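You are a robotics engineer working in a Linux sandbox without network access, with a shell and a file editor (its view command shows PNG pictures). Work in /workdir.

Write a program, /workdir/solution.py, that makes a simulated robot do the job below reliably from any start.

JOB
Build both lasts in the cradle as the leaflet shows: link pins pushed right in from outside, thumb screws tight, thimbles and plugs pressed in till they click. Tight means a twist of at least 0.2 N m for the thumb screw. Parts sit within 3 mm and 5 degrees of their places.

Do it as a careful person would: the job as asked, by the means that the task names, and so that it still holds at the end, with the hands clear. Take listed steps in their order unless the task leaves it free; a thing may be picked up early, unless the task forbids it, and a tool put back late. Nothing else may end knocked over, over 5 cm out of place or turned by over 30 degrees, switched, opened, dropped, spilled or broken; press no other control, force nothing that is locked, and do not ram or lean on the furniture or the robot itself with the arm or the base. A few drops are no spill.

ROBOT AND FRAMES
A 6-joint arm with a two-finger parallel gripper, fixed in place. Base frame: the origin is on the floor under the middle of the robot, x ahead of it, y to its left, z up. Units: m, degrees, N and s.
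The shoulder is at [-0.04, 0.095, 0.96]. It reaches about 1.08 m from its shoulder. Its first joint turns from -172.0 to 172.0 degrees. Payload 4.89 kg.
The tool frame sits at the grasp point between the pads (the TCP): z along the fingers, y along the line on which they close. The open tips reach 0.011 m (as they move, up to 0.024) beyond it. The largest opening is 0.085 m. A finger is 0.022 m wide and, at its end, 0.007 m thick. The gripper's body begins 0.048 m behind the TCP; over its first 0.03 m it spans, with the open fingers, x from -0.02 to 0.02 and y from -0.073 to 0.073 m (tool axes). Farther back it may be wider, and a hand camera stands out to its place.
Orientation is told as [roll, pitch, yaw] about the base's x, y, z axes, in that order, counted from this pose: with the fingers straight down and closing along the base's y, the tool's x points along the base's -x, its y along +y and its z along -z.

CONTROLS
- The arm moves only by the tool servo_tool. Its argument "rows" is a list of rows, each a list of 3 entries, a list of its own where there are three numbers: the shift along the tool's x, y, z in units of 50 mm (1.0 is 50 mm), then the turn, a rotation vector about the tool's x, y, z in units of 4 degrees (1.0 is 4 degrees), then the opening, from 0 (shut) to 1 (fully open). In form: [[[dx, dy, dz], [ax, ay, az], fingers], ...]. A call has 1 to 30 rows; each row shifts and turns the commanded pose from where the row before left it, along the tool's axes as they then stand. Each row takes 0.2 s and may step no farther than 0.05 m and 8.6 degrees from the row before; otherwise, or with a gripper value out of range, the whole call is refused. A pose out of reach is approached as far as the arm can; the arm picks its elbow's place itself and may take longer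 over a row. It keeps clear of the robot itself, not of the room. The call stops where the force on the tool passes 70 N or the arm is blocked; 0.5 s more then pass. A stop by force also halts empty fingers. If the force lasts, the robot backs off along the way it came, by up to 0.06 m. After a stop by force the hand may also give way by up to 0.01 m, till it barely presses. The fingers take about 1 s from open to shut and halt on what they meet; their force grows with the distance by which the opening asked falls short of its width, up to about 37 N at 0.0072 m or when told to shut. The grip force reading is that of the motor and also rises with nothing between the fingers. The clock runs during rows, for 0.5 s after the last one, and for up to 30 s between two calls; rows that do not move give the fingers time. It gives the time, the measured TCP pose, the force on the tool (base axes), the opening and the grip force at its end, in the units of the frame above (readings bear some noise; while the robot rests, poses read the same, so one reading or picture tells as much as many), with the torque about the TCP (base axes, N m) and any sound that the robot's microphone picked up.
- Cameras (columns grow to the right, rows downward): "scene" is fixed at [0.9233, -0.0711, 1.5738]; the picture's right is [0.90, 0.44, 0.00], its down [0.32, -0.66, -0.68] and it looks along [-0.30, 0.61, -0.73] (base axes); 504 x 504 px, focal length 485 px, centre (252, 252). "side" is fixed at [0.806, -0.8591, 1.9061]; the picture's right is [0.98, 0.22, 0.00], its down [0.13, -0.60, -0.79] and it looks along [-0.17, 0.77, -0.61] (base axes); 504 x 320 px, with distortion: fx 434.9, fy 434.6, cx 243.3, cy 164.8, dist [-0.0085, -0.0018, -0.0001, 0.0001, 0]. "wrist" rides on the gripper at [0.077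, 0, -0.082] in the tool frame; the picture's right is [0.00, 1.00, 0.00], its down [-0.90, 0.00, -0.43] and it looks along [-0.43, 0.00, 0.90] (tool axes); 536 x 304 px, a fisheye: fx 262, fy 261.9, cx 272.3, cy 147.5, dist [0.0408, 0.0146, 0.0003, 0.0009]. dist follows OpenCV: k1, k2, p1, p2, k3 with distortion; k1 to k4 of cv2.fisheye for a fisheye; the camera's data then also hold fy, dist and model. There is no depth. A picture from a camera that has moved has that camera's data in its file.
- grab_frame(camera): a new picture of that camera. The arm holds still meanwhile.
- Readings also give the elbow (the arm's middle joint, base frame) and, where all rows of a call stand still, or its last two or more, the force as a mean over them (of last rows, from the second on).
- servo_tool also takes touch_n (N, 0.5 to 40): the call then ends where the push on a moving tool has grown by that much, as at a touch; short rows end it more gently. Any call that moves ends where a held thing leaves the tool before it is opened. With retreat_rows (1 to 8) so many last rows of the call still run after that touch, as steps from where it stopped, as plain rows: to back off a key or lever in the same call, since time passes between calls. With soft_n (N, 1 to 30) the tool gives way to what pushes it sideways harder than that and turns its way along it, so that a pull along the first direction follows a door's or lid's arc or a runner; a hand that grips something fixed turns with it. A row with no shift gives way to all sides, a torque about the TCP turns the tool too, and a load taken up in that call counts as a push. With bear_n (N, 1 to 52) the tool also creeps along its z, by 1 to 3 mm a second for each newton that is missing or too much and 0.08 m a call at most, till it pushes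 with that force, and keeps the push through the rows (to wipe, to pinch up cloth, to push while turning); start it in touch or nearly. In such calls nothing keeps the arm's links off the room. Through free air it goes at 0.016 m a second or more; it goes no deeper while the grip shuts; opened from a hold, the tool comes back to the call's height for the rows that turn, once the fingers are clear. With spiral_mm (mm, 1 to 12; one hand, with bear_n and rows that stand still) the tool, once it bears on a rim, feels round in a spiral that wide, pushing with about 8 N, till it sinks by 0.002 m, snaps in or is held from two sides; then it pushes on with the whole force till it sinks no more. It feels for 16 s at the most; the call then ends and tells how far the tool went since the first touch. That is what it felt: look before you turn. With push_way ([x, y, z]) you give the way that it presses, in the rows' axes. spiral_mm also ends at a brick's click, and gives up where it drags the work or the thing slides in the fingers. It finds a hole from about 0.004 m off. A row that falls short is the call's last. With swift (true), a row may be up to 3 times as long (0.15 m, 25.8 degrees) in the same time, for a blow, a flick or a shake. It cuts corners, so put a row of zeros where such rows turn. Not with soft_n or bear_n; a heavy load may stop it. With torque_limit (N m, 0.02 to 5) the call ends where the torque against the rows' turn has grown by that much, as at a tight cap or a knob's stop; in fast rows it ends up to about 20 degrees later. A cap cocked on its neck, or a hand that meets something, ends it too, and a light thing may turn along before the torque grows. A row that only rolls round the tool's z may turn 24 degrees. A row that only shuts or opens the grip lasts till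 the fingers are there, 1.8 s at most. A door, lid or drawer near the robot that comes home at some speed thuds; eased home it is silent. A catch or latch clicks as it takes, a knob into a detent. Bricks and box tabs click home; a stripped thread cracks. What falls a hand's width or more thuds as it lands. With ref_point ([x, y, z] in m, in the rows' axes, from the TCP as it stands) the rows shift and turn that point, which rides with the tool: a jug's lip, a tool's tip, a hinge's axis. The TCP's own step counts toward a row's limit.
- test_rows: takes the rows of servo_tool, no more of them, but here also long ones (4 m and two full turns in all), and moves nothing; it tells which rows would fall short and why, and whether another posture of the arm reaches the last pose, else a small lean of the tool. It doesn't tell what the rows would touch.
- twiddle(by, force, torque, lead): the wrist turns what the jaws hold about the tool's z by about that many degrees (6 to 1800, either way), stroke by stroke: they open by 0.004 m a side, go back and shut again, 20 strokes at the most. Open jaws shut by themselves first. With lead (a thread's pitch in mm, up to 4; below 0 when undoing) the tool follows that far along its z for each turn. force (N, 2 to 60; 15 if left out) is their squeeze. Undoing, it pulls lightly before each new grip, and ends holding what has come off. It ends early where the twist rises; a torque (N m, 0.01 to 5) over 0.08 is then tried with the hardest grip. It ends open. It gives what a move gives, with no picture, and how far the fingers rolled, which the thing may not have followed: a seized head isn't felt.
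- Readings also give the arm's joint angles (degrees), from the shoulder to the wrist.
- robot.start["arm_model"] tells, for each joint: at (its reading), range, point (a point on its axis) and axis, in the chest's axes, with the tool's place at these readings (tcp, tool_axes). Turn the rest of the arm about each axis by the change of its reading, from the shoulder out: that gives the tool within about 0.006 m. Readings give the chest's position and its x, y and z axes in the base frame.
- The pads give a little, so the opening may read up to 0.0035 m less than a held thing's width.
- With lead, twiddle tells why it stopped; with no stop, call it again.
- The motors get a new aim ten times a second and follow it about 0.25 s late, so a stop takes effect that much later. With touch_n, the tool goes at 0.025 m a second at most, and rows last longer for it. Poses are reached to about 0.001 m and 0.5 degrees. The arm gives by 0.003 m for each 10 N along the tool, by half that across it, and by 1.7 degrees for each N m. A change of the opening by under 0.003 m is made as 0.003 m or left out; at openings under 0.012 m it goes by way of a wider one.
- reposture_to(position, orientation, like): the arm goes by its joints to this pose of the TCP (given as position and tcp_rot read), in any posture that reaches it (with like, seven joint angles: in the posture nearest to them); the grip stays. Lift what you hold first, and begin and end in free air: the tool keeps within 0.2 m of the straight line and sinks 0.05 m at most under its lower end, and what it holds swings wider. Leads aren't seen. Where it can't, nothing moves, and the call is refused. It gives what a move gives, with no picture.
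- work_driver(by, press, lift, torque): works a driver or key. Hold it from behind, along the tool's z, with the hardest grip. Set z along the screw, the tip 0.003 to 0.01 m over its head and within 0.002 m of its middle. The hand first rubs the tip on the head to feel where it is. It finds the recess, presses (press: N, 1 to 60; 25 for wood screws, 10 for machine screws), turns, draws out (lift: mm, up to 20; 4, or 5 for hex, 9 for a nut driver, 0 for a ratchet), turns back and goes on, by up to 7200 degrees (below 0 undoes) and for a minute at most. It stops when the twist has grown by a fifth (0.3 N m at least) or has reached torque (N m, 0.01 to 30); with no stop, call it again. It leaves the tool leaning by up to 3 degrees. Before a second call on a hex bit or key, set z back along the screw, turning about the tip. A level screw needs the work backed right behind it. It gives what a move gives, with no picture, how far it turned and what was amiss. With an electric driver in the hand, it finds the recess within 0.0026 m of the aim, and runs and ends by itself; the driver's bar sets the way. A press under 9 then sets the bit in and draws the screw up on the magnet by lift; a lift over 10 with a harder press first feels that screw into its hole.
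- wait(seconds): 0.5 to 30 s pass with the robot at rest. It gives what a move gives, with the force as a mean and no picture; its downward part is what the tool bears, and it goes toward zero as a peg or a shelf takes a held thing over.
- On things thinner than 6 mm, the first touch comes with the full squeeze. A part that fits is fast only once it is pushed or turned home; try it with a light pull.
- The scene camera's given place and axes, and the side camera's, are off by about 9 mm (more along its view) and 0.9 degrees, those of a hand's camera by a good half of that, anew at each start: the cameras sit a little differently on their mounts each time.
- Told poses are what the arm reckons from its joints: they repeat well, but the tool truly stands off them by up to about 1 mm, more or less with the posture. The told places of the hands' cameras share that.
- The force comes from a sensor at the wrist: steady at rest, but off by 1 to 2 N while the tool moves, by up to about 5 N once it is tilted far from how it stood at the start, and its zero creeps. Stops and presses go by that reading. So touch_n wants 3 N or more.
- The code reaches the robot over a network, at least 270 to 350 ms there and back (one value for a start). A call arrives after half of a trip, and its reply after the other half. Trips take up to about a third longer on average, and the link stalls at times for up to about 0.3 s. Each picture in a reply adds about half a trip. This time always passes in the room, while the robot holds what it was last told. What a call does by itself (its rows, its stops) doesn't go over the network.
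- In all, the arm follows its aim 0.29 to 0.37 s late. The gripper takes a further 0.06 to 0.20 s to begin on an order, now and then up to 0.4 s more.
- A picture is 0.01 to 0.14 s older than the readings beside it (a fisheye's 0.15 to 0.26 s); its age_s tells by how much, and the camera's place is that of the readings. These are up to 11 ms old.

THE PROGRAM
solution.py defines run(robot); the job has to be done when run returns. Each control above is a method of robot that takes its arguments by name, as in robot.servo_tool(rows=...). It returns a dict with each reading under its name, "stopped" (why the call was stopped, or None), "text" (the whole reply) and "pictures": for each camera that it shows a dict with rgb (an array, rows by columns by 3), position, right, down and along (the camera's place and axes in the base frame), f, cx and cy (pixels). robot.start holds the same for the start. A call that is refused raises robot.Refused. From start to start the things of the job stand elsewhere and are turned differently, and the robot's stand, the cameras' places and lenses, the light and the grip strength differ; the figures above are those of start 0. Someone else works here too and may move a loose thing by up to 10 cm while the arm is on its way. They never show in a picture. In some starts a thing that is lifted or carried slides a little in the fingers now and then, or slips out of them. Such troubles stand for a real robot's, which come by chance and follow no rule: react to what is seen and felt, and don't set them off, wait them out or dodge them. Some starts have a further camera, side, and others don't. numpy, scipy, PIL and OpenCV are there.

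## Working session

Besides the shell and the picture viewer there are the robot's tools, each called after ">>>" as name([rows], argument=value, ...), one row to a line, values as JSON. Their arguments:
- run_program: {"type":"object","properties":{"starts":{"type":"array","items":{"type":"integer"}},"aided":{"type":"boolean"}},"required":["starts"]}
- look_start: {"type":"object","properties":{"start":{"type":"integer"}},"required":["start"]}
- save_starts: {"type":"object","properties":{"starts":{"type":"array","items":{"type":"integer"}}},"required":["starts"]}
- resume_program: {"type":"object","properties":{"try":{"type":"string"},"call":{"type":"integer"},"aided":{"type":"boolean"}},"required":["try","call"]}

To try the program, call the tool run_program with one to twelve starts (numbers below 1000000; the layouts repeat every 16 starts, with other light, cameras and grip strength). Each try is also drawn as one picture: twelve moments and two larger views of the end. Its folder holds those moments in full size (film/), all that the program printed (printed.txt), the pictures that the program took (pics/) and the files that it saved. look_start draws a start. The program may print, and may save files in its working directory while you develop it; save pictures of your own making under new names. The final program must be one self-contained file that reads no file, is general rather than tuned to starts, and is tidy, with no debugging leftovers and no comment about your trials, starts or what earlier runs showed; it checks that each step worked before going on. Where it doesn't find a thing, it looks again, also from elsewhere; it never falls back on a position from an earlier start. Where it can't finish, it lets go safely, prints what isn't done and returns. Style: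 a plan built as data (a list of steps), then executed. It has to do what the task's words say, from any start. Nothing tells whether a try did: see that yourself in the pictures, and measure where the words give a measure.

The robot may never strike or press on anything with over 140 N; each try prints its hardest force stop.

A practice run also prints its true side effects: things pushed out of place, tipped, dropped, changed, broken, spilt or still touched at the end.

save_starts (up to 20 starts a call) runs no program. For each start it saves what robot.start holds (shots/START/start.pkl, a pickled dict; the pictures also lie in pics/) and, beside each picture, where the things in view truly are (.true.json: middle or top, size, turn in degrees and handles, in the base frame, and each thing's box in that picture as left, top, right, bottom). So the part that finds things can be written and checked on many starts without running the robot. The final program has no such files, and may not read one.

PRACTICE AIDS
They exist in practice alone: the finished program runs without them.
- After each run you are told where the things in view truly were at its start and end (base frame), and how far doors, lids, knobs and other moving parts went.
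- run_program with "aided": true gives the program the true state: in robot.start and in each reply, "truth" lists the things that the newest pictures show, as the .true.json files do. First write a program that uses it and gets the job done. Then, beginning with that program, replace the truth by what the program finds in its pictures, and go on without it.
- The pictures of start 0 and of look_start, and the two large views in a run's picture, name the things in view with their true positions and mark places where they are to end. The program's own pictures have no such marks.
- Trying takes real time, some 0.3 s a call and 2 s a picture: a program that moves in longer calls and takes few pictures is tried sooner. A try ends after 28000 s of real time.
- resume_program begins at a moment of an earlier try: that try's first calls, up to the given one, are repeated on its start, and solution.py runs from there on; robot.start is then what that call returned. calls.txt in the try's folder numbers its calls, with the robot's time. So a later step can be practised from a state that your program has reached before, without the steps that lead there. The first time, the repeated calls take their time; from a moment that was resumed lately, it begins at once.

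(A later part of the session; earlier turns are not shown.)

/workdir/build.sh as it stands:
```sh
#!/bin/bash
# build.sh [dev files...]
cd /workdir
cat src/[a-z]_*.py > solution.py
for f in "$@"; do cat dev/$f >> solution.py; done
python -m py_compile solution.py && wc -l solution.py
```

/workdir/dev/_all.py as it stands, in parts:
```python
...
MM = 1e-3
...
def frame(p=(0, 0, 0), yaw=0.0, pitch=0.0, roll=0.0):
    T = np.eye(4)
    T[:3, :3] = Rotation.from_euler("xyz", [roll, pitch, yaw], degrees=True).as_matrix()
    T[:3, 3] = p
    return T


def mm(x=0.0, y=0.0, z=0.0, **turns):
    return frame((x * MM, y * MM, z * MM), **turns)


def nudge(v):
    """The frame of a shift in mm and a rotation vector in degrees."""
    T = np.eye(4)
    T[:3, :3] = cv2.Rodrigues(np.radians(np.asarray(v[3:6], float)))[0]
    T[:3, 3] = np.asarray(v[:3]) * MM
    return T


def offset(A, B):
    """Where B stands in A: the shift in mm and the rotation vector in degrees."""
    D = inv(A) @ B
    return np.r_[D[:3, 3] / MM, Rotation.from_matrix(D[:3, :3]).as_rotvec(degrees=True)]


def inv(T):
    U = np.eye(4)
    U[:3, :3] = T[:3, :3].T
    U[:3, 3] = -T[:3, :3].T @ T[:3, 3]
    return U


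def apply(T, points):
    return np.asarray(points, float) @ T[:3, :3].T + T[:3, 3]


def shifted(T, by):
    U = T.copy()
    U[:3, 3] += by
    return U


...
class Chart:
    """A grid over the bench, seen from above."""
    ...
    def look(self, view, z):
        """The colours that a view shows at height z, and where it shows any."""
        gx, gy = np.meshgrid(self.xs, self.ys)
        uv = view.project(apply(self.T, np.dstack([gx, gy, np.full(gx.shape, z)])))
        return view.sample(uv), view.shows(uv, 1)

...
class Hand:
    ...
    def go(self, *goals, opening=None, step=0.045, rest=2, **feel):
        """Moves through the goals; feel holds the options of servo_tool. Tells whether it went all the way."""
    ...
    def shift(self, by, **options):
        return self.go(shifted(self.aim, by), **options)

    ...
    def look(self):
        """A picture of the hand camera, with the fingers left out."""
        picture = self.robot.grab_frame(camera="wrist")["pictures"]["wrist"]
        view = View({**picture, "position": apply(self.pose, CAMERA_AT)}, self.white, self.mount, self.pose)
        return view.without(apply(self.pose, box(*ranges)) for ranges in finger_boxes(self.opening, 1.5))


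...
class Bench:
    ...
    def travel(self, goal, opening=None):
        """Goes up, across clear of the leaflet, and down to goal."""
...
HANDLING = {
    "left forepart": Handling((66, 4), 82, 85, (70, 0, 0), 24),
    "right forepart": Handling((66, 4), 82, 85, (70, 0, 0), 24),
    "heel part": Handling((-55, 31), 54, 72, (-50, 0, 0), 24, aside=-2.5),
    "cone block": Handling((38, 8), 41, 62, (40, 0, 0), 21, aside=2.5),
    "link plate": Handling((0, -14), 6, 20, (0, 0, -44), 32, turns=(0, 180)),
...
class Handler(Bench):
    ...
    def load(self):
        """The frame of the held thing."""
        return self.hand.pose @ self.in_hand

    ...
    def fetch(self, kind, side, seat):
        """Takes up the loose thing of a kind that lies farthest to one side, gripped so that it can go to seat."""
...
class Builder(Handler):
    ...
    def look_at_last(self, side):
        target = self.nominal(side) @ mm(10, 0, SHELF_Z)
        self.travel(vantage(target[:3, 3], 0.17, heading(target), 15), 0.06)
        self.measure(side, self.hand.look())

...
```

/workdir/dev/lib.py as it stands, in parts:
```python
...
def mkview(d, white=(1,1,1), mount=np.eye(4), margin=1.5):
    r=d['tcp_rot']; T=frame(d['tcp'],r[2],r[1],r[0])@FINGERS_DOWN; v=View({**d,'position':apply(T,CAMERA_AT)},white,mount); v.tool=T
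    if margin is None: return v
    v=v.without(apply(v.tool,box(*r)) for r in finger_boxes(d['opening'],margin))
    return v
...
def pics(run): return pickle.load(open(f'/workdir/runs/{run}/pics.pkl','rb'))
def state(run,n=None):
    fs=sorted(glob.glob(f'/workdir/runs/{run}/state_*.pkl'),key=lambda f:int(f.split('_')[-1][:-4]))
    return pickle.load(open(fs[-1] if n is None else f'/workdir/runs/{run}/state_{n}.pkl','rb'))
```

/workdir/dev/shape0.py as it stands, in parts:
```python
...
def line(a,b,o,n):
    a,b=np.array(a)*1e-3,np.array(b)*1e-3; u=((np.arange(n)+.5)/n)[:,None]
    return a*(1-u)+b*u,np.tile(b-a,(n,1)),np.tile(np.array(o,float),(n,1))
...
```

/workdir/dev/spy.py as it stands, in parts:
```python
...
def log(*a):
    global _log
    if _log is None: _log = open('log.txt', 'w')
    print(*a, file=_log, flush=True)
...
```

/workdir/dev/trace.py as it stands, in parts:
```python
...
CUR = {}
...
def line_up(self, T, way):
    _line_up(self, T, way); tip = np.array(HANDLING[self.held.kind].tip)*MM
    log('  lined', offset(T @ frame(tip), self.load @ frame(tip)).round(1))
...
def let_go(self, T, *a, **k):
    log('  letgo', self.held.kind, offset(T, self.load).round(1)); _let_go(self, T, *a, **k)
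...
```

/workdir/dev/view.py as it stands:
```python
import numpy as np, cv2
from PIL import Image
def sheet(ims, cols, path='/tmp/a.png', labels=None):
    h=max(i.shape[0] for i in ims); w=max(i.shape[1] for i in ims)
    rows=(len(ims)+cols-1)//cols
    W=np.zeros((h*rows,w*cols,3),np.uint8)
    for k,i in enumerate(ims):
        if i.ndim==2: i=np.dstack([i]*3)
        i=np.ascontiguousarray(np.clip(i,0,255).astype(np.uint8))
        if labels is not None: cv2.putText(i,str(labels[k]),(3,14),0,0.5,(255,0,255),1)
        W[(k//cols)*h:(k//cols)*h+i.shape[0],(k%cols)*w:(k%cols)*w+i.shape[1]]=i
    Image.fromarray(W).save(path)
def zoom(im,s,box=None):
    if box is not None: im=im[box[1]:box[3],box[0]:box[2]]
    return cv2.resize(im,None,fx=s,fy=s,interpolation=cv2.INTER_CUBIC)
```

```bash
cd /workdir; cat > dev/probes.py <<'E'
import re,glob,sys
rows={}
runs=sorted(glob.glob(f'/workdir/runs/{sys.argv[1]}_start*'),key=lambda r:int(r.split('start')[-1])); S=[r.split('start')[-1] for r in runs]
for s,r in zip(S,runs):
    t=open(r+'/log.txt').read()
    for blk in re.split(r'(?m)^== STEP ',t)[1:]:
        h=blk.split('\n')[0]; i=int(h.split()[0])
        if 'build_in' in h: d=rows.setdefault((i,h.split('build_in')[1]),{}); d[s]=d.get(s,0)+blk.count('lined')
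print(' '*41,' '.join(f'{s:>3}' for s in S))
for k,v in sorted(rows.items()): print(f'{k[0]:3}{k[1]:38}',' '.join(f"{v.get(s,'-'):>3}" for s in S))
E
python dev/probes.py 018; grep -h twidd runs/018_start{2,3,4}/log.txt | sed 's/  */ /g; s/{.*}//; s/the twist at the wrist rose to the torque asked for/TWIST/' | cut -c1-190 | head -12
```

```text
                                            0   2   3   4   5   6   7   8   9  10  12  13
  2 ('left forepart', 1)                    1   1   1   1   1   1   1   1   1   1   1   1
  3 ('right forepart', -1)                  1   1   1   1   1   1   1   1   1   1   1   1
  4 ('heel part', 1, 'forepart')            1   1   1   1   1   1   1   1   1   2   1   1
  6 ('heel part', -1, 'forepart')           1   1   1   1   1   0   1   1   1   0   1   1
  8 ('link plate', 1, 'joint')              1   2   1   4   1   -   1   1   1   -   1   1
  9 ('link plate', -1, 'joint')            13   1   1   1   1   -   1   0   4   -   1   1
 10 ('link pin', 1, 'forepart')             -   1   2   1   1   -   1   -   1   -   1   1
 11 ('link pin', 1, 'heel part')            -   1   2   1   1   -   1   -   1   -   2   1
 13 ('link pin', -1, 'forepart')            -   1   1   1   1   -   1   -   1   -   1   1
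 14 ('link pin', -1, 'heel part')           -   1   1   1   1   -   1   -   1   -   1   1
 16 ('cone block', 1, 'joint')              -   7  13   1   1   -   1   -  12   -   1   1
 17 ('cone block', -1, 'joint')             -   1   1   1  13   -   1   -   1   -   1   1
 18 ('thumb screw', 1, 'forepart')          -   1   1   1   -   -   1   -   1   -   1   1
 20 ('thumb screw', -1, 'forepart')         -   1   1   1   -   -   1   -   1   -   1   1
 22 ('plug', 1, 'forepart')                 -   1   1   1   -   -   2   -   1   -   1   1
 24 ('plug', -1, 'forepart')                -   1   1   1   -   -   2   -   1   -   1   1
 26 ('thimble', 1, 'heel part')             -   1   1   1   -   -   1   -   1   -   1   1
 28 ('thimble', -1, 'heel part')            -   1   1   1   -   -   1   -   1   -   1   1
 [318] 767s twidd 0  p=[576.5, 554.6, 865.2] r=[-0.2, -0.1, -15.0] F=[0.7, 1.0, -0.3] M=[-0.13, 0.09, -0.05] o=38.4 g=0.1 mean force: [0.63, 1.1, -0.53] / fingers rolled: 600.0 / strokes: 5
 [320] 812s twidd 0  p=[576.1, 555.3, 864.5] r=[0.6, -0.1, -14.7] F=[0.7, 0.4, 0.4] M=[-0.04, 0.07, -0.02] o=38.4 g=0.1 mean force: [0.89, 0.45, 0.29] / fingers rolled: 600.0 / strokes: 5
 [322] 844s twidd 0  p=[576.3, 555.5, 864.0] r=[0.3, 0.1, 4.1] F=[0.3, 0.6, 0.3] M=[-0.06, 0.03, -0.03] o=38.4 g=0.1 mean force: [0.28, 0.66, 0.3] / fingers rolled: 264.0 / strokes: 4 / stop
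 [338] 921s twidd 0  p=[661.4, 469.8, 867.0] r=[0.5, -0.2, -13.9] F=[1.2, 0.6, 0.3] M=[-0.06, 0.15, -0.03] o=38.4 g=0.1 mean force: [1.21, 0.61, 0.32] / fingers rolled: 600.0 / strokes: 5
 [340] 967s twidd 0  p=[661.5, 470.0, 865.2] r=[0.5, 0.3, -13.2] F=[0.4, 1.3, 0.2] M=[-0.17, 0.04, -0.02] o=38.4 g=0.1 mean force: [0.26, 1.3, 0.13] / fingers rolled: 600.0 / strokes: 5
 [342] 998s twidd 0  p=[661.3, 470.4, 864.6] r=[0.3, -0.2, 10.1] F=[0.6, 0.5, -0.2] M=[-0.04, 0.06, -0.02] o=38.4 g=0.0 mean force: [0.48, 0.82, -0.28] / fingers rolled: 273.0 / strokes: 4 /
 [333] 792s twidd 0  p=[505.9, 626.0, 866.6] r=[-0.2, -0.1, -15.1] F=[0.3, 0.0, -0.3] M=[0.0, 0.06, 0.02] o=38.4 g=0.0 mean force: [0.0, -0.36, -0.58] / fingers rolled: 600.0 / strokes: 5
 [335] 838s twidd 0  p=[505.9, 626.4, 865.0] r=[-1.0, -0.1, -14.5] F=[-0.2, -1.0, -0.1] M=[0.15, -0.01, 0.01] o=38.4 g=0.0 mean force: [-0.22, -1.0, -0.28] / fingers rolled: 600.0 / strokes:
 [337] 869s twidd 0  p=[505.3, 626.4, 863.5] r=[-0.3, -0.1, 10.7] F=[-0.2, -0.6, -1.2] M=[0.08, -0.05, 0.04] o=38.0 g=0.1 mean force: [-0.07, -0.84, -0.92] / fingers rolled: 247.0 / strokes:
 [352] 945s twidd 0  p=[590.9, 542.9, 865.9] r=[0.6, -0.2, -12.6] F=[-1.0, -0.6, -1.3] M=[0.11, -0.14, 0.01] o=38.4 g=0.0 mean force: [-1.08, -0.48, -1.42] / fingers rolled: 600.0 / strokes:
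 [354] 992s twidd 0  p=[591.0, 543.3, 865.4] r=[0.5, 0.7, -12.9] F=[-0.3, -0.9, -0.7] M=[0.14, -0.04, 0.03] o=38.4 g=0.2 mean force: [-0.27, -0.84, -0.78] / fingers rolled: 600.0 / strokes: 
 [356] 1023s twidd 0  p=[592.0, 543.1, 864.4] r=[-0.6, 0.5, 10.9] F=[0.6, -0.8, -0.8] M=[0.14, 0.09, 0.01] o=38.0 g=0.0 mean force: [0.67, -0.88, -0.62] / fingers rolled: 257.0 / strokes: 4 
```

```bash
cd /workdir/dev; cat > t30.py <<'E'
exec(open('lib.py').read())
run='018_start13'; P=pics(run); s=state(run)
V=[mkview(d,s['white'],s['mount']) for d in P[1:7]]
Chart.CELL=0.0004
ch=Chart(s['cradle'],0.15,0.13); ims=[]
for z in (0.0,0.020):
    L=[ch.look(v,z) for v in V]
    A=np.array([np.where(ok[...,None],rgb,np.nan) for rgb,ok in L])
    im=np.nan_to_num(np.nanmedian(A,0))*1.6; im=np.ascontiguousarray(np.clip(im,0,255).astype(np.uint8))
    for x in range(-140,141,20): cv2.putText(im,str(x),(int((x+150)/0.4)-8,12),0,0.35,(255,0,0),1); cv2.line(im,(int((x+150)/0.4),14),(int((x+150)/0.4),22),(255,0,0))
    for y in range(-120,121,20): cv2.putText(im,str(y),(0,int((y+130)/0.4)+3),0,0.35,(255,0,0),1)
    ims.append(im)
sheet(ims,2)
g=np.nanmin(A.mean(-1),0); g=cv2.GaussianBlur(np.nan_to_num(np.nanmedian(A.mean(-1),0)).astype(np.float32),(0,0),4)
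m=(g==cv2.dilate(g,np.ones((25,25))))&(g>np.median(g)*1.25)
for j,i in zip(*np.nonzero(m)):
    if abs(ch.xs[i])<0.14 and abs(ch.ys[j])<0.12: print(round(ch.xs[i]*1000,1),round(ch.ys[j]*1000,1),int(g[j,i]),end=' | ')
E
python t30.py 2>/dev/null
```

```text
12.8 -99.2 89 | 82.4 -96.8 88 | -61.2 -93.6 83 | -93.2 -92.8 91 | -127.6 -64.0 106 | 125.2 -55.6 141 | 125.2 -37.2 110 | -92.8 -28.0 103 | -60.8 -27.2 85 | 12.4 -20.8 88 | 82.8 -16.4 84 | 83.2 16.8 84 | 12.8 21.2 88 | -60.8 28.0 80 | -93.2 28.4 102 | 127.6 36.0 133 | 116.8 38.4 97 | 126.4 50.8 149 | -128.0 56.4 118 | -92.8 92.8 98 | -60.4 93.2 97 | 82.8 96.8 85 | 12.4 99.2 87 | 64.8 113.2 115 | 93.6 114.8 138 | 
```

View /tmp/a.png

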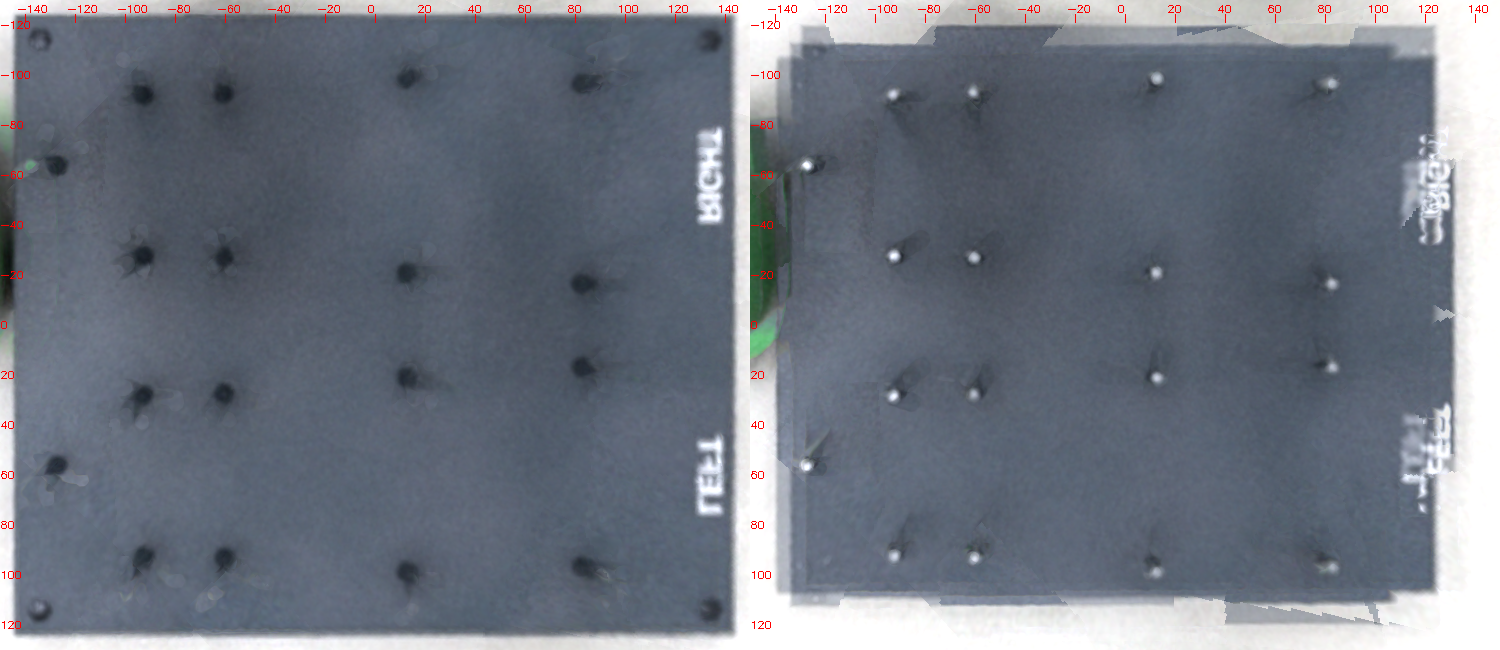

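```bash
cd /workdir/dev; cat > t31.py <<'E'
exec(open('lib.py').read())
Chart.CELL=0.003; ims=[]
for n in (0,2,3,4,5,6,7,8,9,10,12,13):
    run=f'018_start{n}'; P=pics(run); s=state(run,24)
    V=[mkview(d,s['white'],s['mount']) for d in P[0:12]]
    ch=Chart(s['cradle']@mm(40,z=-8),0.39,0.66)
    L=[ch.look(v,0) for v in V]
    A=np.array([np.where(ok[...,None],rgb,np.nan) for rgb,ok in L])
    im=np.nan_to_num(np.nanmedian(A,0)); im=np.ascontiguousarray(np.clip(im,0,255).astype(np.uint8))
    for x in range(-300,401,100): cv2.putText(im,str(x//100),(int((x+350)/3)-4,12),0,0.35,(255,0,0),1); cv2.line(im,(int((x+350)/3),14),(int((x+350)/3),440),(255,0,0)) if x in(-200,200) else 0
    for y in range(-600,601,200): cv2.putText(im,str(y),(0,int((y+660)/3)+3),0,0.35,(255,0,0),1)
    ims.append(im)
sheet(ims,6)
E
python t31.py 2>/dev/null; echo done
```

```text
done
```

View /tmp/a.png

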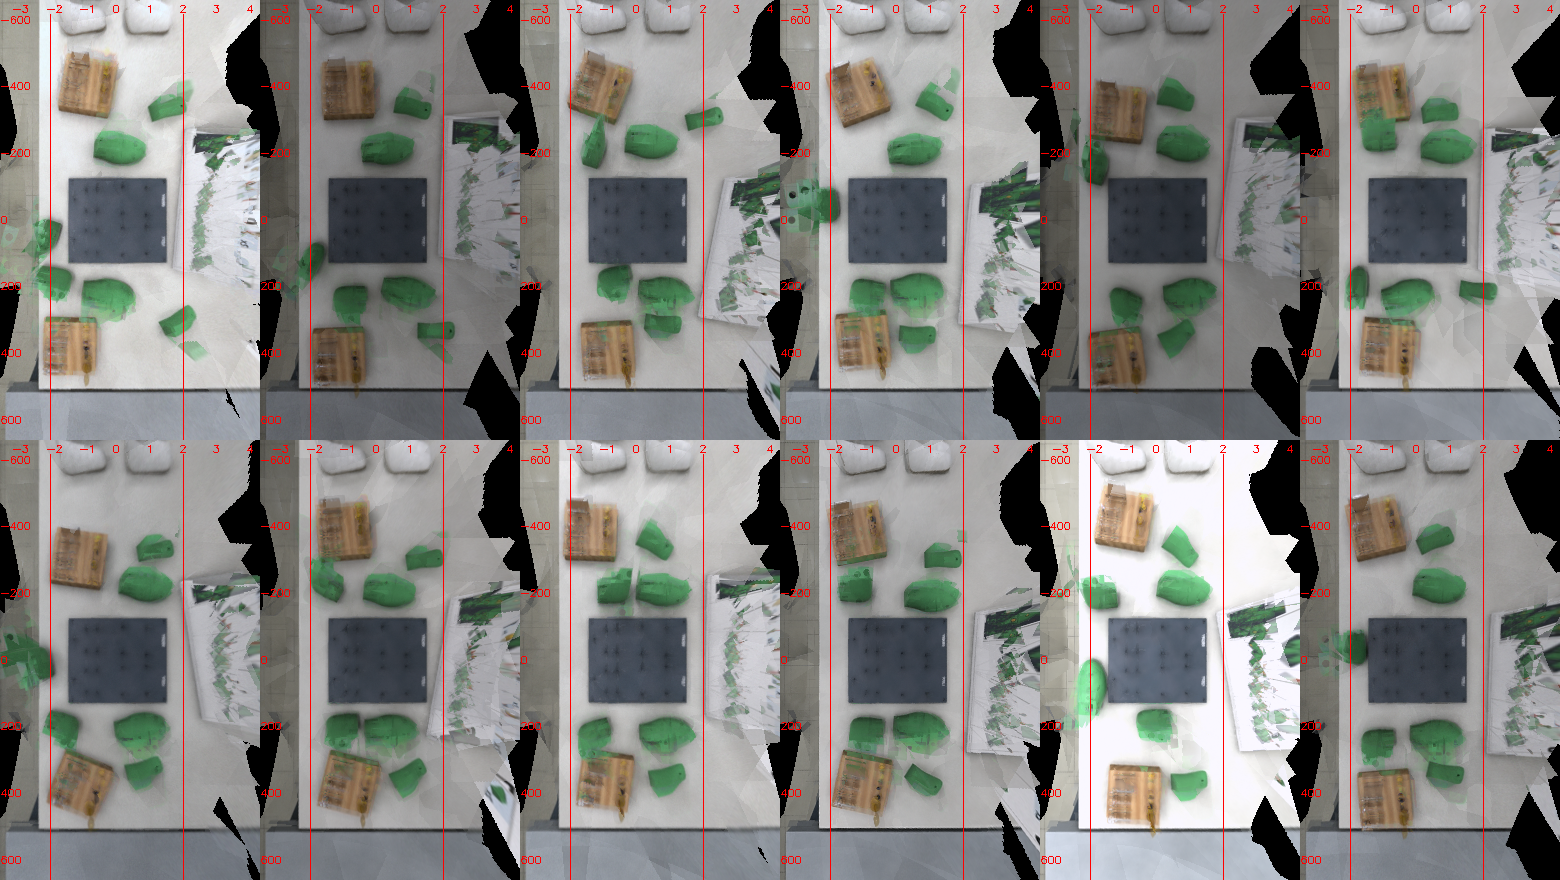

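```bash
cd /workdir; cat > dev/x1.py <<'E'
RESUME=('018_start0',133); STOP=9
def AFTER(b):
    h=b.hand; side=-1
    def trial(seat,off,out,way,spiral,bear,back):
        how=HANDLING[b.held.kind]; tip=np.array(how.tip)*MM
        T=seat@frame(tip)@nudge(off)@frame(-tip)
        b.line_up(shifted(T,-way*out*MM),way)
        h.shift(way*(out+1)*MM,step=0.0015,touch_n=5)
        left=lambda: (apply(seat,tip)-apply(b.load,tip))@way/MM
        log('TRY',off,'left',round(left(),1))
        if left()>8:
            h.aim=h.pose
            h.go(rest=3,bear_n=bear,spiral_mm=spiral,push_way=(way@h.pose[:3,:3]).tolist())
            log('SPIRAL left',round(left(),1),offset(seat@frame(tip),b.load@frame(tip)).round(1))
        if back: h.shift(-way*(out-left())*MM,step=0.004)
        for t in CUR['spy'].truth:
            if t['name'] in('right forepart','heel part') and apply(inv(b.cradle),t['centre'])[1]<0: log('   T',t['name'],(apply(inv(b.cradle),t['centre'])*1000).round(1),t['yaw'],t['tilt'])
    seat=b.seat('link plate',side,'joint'); b.fetch('link plate',side,seat)
    b.travel(shifted(seat,0.038*Z)@inv(b.in_hand))
    for off in ((0,0,0,0,0,0),(1.5,0,0,0,0,0),(-2.5,0,0,0,0,0),(0,1.5,0,0,0,0),(2,-1.5,0,0,0,0),(1,1,0,0,3,0),(-1,-1,0,0,-3,0)):
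        trial(seat,off,33,-Z,4,8,True)
    trial(seat,(0,0,0,0,0,0),33,-Z,4,8,False)
    t=b.held; b.let_go(seat); t.built,t.side=True,side
    b.look_at_last(side)
    seat=b.seat('link pin',side,'forepart'); b.fetch('link pin',side,seat); way=seat[:3,0]
    b.travel(shifted(seat,-way*0.058)@inv(b.in_hand))
    for off in ((0,2,0,0,0,0),(0,0,-3,0,0,0),(0,1,-4,0,3,0),(0,-1,2,0,-3,0),(0,0,0,0,3,0)):
        trial(seat,off,54,way,6,6,True)
    h.look()
E
./build.sh spy.py trace.py x1.py
```

```text
1378 solution.py
```

>>> resume_program(try="018_start0", call=133, aided=true)

```text
start 0: the program ran to its end; ended at 625 s after 77 calls; force stops 0; side effects: last pin r1 is still touched; picture: runs/019_start0/film.png
truly, at the start (base frame, m): left forepart middle [0.4, 0.735, 0.768], turned 54.0 degrees; heel part middle [0.326, 0.596, 0.787], turned -124.0 degrees; cone block middle [0.487, 0.946, 0.763], turned 17.0 degrees; link plate middle [0.229, 0.708, 0.772], turned 46.0 degrees; link pin middle [0.155, 0.77, 0.774], turned -44.0 degrees; link pin middle [0.188, 0.738, 0.774], turned -44.0 degrees; right forepart middle [0.72, 0.463, 0.768], turned 48.0 degrees; heel part middle [0.393, 0.495, 0.787], turned -26.0 degrees; cone block middle [0.913, 0.476, 0.763], turned 29.0 degrees; link plate middle [0.807, 0.213, 0.772], turned 55.0 degrees; link pin middle [0.724, 0.263, 0.774], turned -35.0 degrees; link pin middle [0.761, 0.237, 0.774], turned -35.0 degrees; thumb screw middle [0.214, 0.827, 0.774], turned -44.0 degrees; steel thimble middle [0.247, 0.795, 0.764], turned -44.0 degrees; size plug middle [0.28, 0.763, 0.763], turned -44.0 degrees; thumb screw middle [0.774, 0.329, 0.774], turned -35.0 degrees
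truly, at the end (base frame, m): left forepart middle [0.562, 0.681, 0.776], turned 45.0 degrees; heel part middle [0.475, 0.596, 0.795], turned 45.0 degrees; cone block middle [0.487, 0.946, 0.763], turned 17.0 degrees; link plate middle [0.508, 0.629, 0.792], turned 45.0 degrees; link pin middle [0.155, 0.77, 0.774], turned -44.0 degrees; link pin middle [0.188, 0.738, 0.774], turned -44.0 degrees; right forepart middle [0.648, 0.601, 0.776], turned 44.0 degrees; heel part middle [0.56, 0.511, 0.795], turned 47.0 degrees; cone block middle [0.913, 0.476, 0.763], turned 29.0 degrees; link plate middle [0.594, 0.548, 0.792], turned 46.0 degrees; link pin middle [0.724, 0.263, 0.774], turned -35.0 degrees; link pin middle [0.656, 0.513, 0.799], turned 50.0 degrees; thumb screw middle [0.214, 0.827, 0.774], turned -44.0 degrees; steel thimble middle [0.247, 0.795, 0.764], turned -44.0 degrees; size plug middle [0.279, 0.763, 0.763], turned -44.0 degrees; thumb screw middle [0.774, 0.328, 0.774], turned -35.0 degrees
```

```bash
cd /workdir; grep "TRY\|SPIRAL\|spiral_mm\|   T \|TROUBLE\|Error" runs/019_start0/log.txt | sed "s/mean force: \[[^]]*\]//; s/ servo [0-9]* {.*}//; s/ M=\[[^]]*\]//; s/, /,/g; s/  */ /g; s/p=\[[^]]*\] r=\[[^]]*\]//" | cut -c1-260
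```

```text
TRY (0,0,0,0,0,0) left -0.1
 T right forepart [ 46.6 -58.6 28.1] 45.0 0
 T heel part [-76.4 -60.2 47.1] 45.0 0
TRY (1.5,0,0,0,0,0) left 0.2
 T right forepart [ 46.6 -58.6 28.1] 45.0 0
 T heel part [-76.4 -60.2 47.1] 45.0 0
TRY (-2.5,0,0,0,0,0) left 21.0
 [151] 402s  F=[6.4,3.1,3.5] o=6.0 g=36.1 / the tool went since the first touch: [-0.0002,0.0001,-0.0001]
SPIRAL left 0.3 [-0.8 -0.2 0.3 0.1 -0.2 -1.5]
 T right forepart [ 50.1 -59.3 28.1] 45.0 0
 T heel part [-76.4 -60.2 47.1] 44.0 0
TRY (0,1.5,0,0,0,0) left 28.0
 [156] 418s  F=[-0.2,-0.5,0.7] o=6.0 g=36.1 / the tool went since the first touch: [0.002,-0.0013,-0.028] / stopped in row 3: it sank and bears again,or is held from two sides; the commanded pose is now the measured one
SPIRAL left -0.2 [ 0.2 -1.1 -0.2 0.2 0.2 -0. ]
 T right forepart [ 50.1 -59.3 28.1] 45.0 0
 T heel part [-76.4 -60.2 47.1] 44.0 0
TRY (2,-1.5,0,0,0,0) left 28.0
 [160] 432s  F=[-0.2,0.1,0.8] o=6.0 g=36.0 / the tool went since the first touch: [-0.0017,0.001,-0.028] / stopped in row 3: it sank and bears again,or is held from two sides; the commanded pose is now the measured one
SPIRAL left -0.1 [ 1.6 0. -0.1 -0.2 0.1 -0. ]
 T right forepart [ 49.4 -58.6 28.1] 45.0 0
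 T heel part [-76.4 -60.2 47.1] 45.0 0
TRY (1,1,0,0,3,0) left 28.7
 [164] 458s  F=[-3.5,3.2,6.1] o=6.0 g=35.8 / the tool went since the first touch: [0.0009,-0.0024,-0.0008]
SPIRAL left 0.3 [ 1. -1.4 0.3 0.1 2.6 -0.8]
 T right forepart [ 50.1 -59.3 28.1] 47.0 0
 T heel part [-75.7 -60.9 47.1] 44.0 0
TRY (-1,-1,0,0,-3,0) left 29.7
 [169] 480s  F=[0.1,0.3,0.9] o=6.0 g=35.8 / the tool went since the first touch: [0.0022,-0.0004,-0.0276] / stopped in row 3: it sank and bears again,or is held from two sides; the commanded pose is now the measured one
SPIRAL left 2.1 [ 1.8 -1.4 2.1 1.2 -4.3 -0.7]
 T right forepart [ 50.1 -59.3 28.1] 46.0 0
 T heel part [-75.7 -60.9 47.1] 44.0 0
TRY (0,0,0,0,0,0) left 28.3
 [173] 494s  F=[-0.2,0.3,1.1] o=6.0 g=35.8 / the tool went since the first touch: [0.0027,0.0,-0.0285] / stopped in row 3: it sank and bears again,or is held from two sides; the commanded pose is now the measured one
SPIRAL left -0.4 [ 1.7 -1.4 -0.4 0.5 0.7 -0.2]
 T right forepart [ 50.1 -59.3 28.1] 46.0 0
 T heel part [-75.7 -60.9 47.1] 43.0 0
TRY (0,2,0,0,0,0) left 43.7
 [189] 540s  F=[0.7,-1.4,-0.5] o=13.2 g=36.4 / the tool went since the first touch: [-0.0312,0.0325,0.0002] / stopped in row 3: it sank and bears again,or is held from two sides; the commanded pose is now the measured one
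SPIRAL left -1.4 [ 1.4 -0.5 -0.6 -0.5 1.1 -1.3]
 T right forepart [ 49.4 -58.6 28.1] 44.0 0
 T heel part [-75. -60.1 47.1] 46.0 0
TRY (0,0,-3,0,0,0) left 44.5
 [194] 561s  F=[0.6,-1.2,0.2] o=13.2 g=37.0 / the tool went since the first touch: [-0.0329,0.033,0.0032] / stopped in row 3: it sank and bears again,or is held from two sides; the commanded pose is now the measured one
SPIRAL left -1.6 [ 1.6 -2. -1.5 0. 1.8 -1.8]
 T right forepart [ 50.8 -58.6 28.1] 44.0 0
 T heel part [-75. -60.1 47.1] 46.0 0
TRY (0,1,-4,0,3,0) left 44.0
 [198] 578s  F=[1.0,-1.0,0.0] o=13.2 g=36.9 / the tool went since the first touch: [-0.032,0.0308,0.0007] / stopped in row 3: it sank and bears again,or is held from two sides; the commanded pose is now the measured one
SPIRAL left -1.5 [ 1.5 -0.6 -3.1 -0.8 3.9 -1.3]
 T right forepart [ 50.1 -57.9 28.1] 44.0 0
 T heel part [-75. -60.1 47.1] 46.0 0
TRY (0,-1,2,0,-3,0) left 43.4
 [203] 602s  F=[2.6,-1.8,-0.8] o=13.2 g=37.1 / the tool went since the first touch: [-0.0176,0.0199,0.006] / stopped in row 3: it sank and bears again,or is held from two sides; the commanded pose is now the measured one
SPIRAL left 15.8 [-15.8 -3. 12.1 0.1 -6.1 -0.3]
 T right forepart [ 50.1 -57.9 28.1] 44.0 0
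 T heel part [-75. -60.1 47.1] 47.0 0
TRY (0,0,0,0,3,0) left 39.5
 [208] 620s  F=[1.6,-1.4,-0.7] o=13.2 g=37.4 / the tool went since the first touch: [-0.0159,0.0163,0.0028] / stopped in row 3: it sank and bears again,or is held from two sides; the commanded pose is now the measured one
SPIRAL left 15.9 [-15.9 -0.8 5.6 -0. 0.4 0.1]
 T right forepart [ 50.8 -58.6 28.1] 44.0 0
 T heel part [-75. -60.1 47.1] 47.0 0
```

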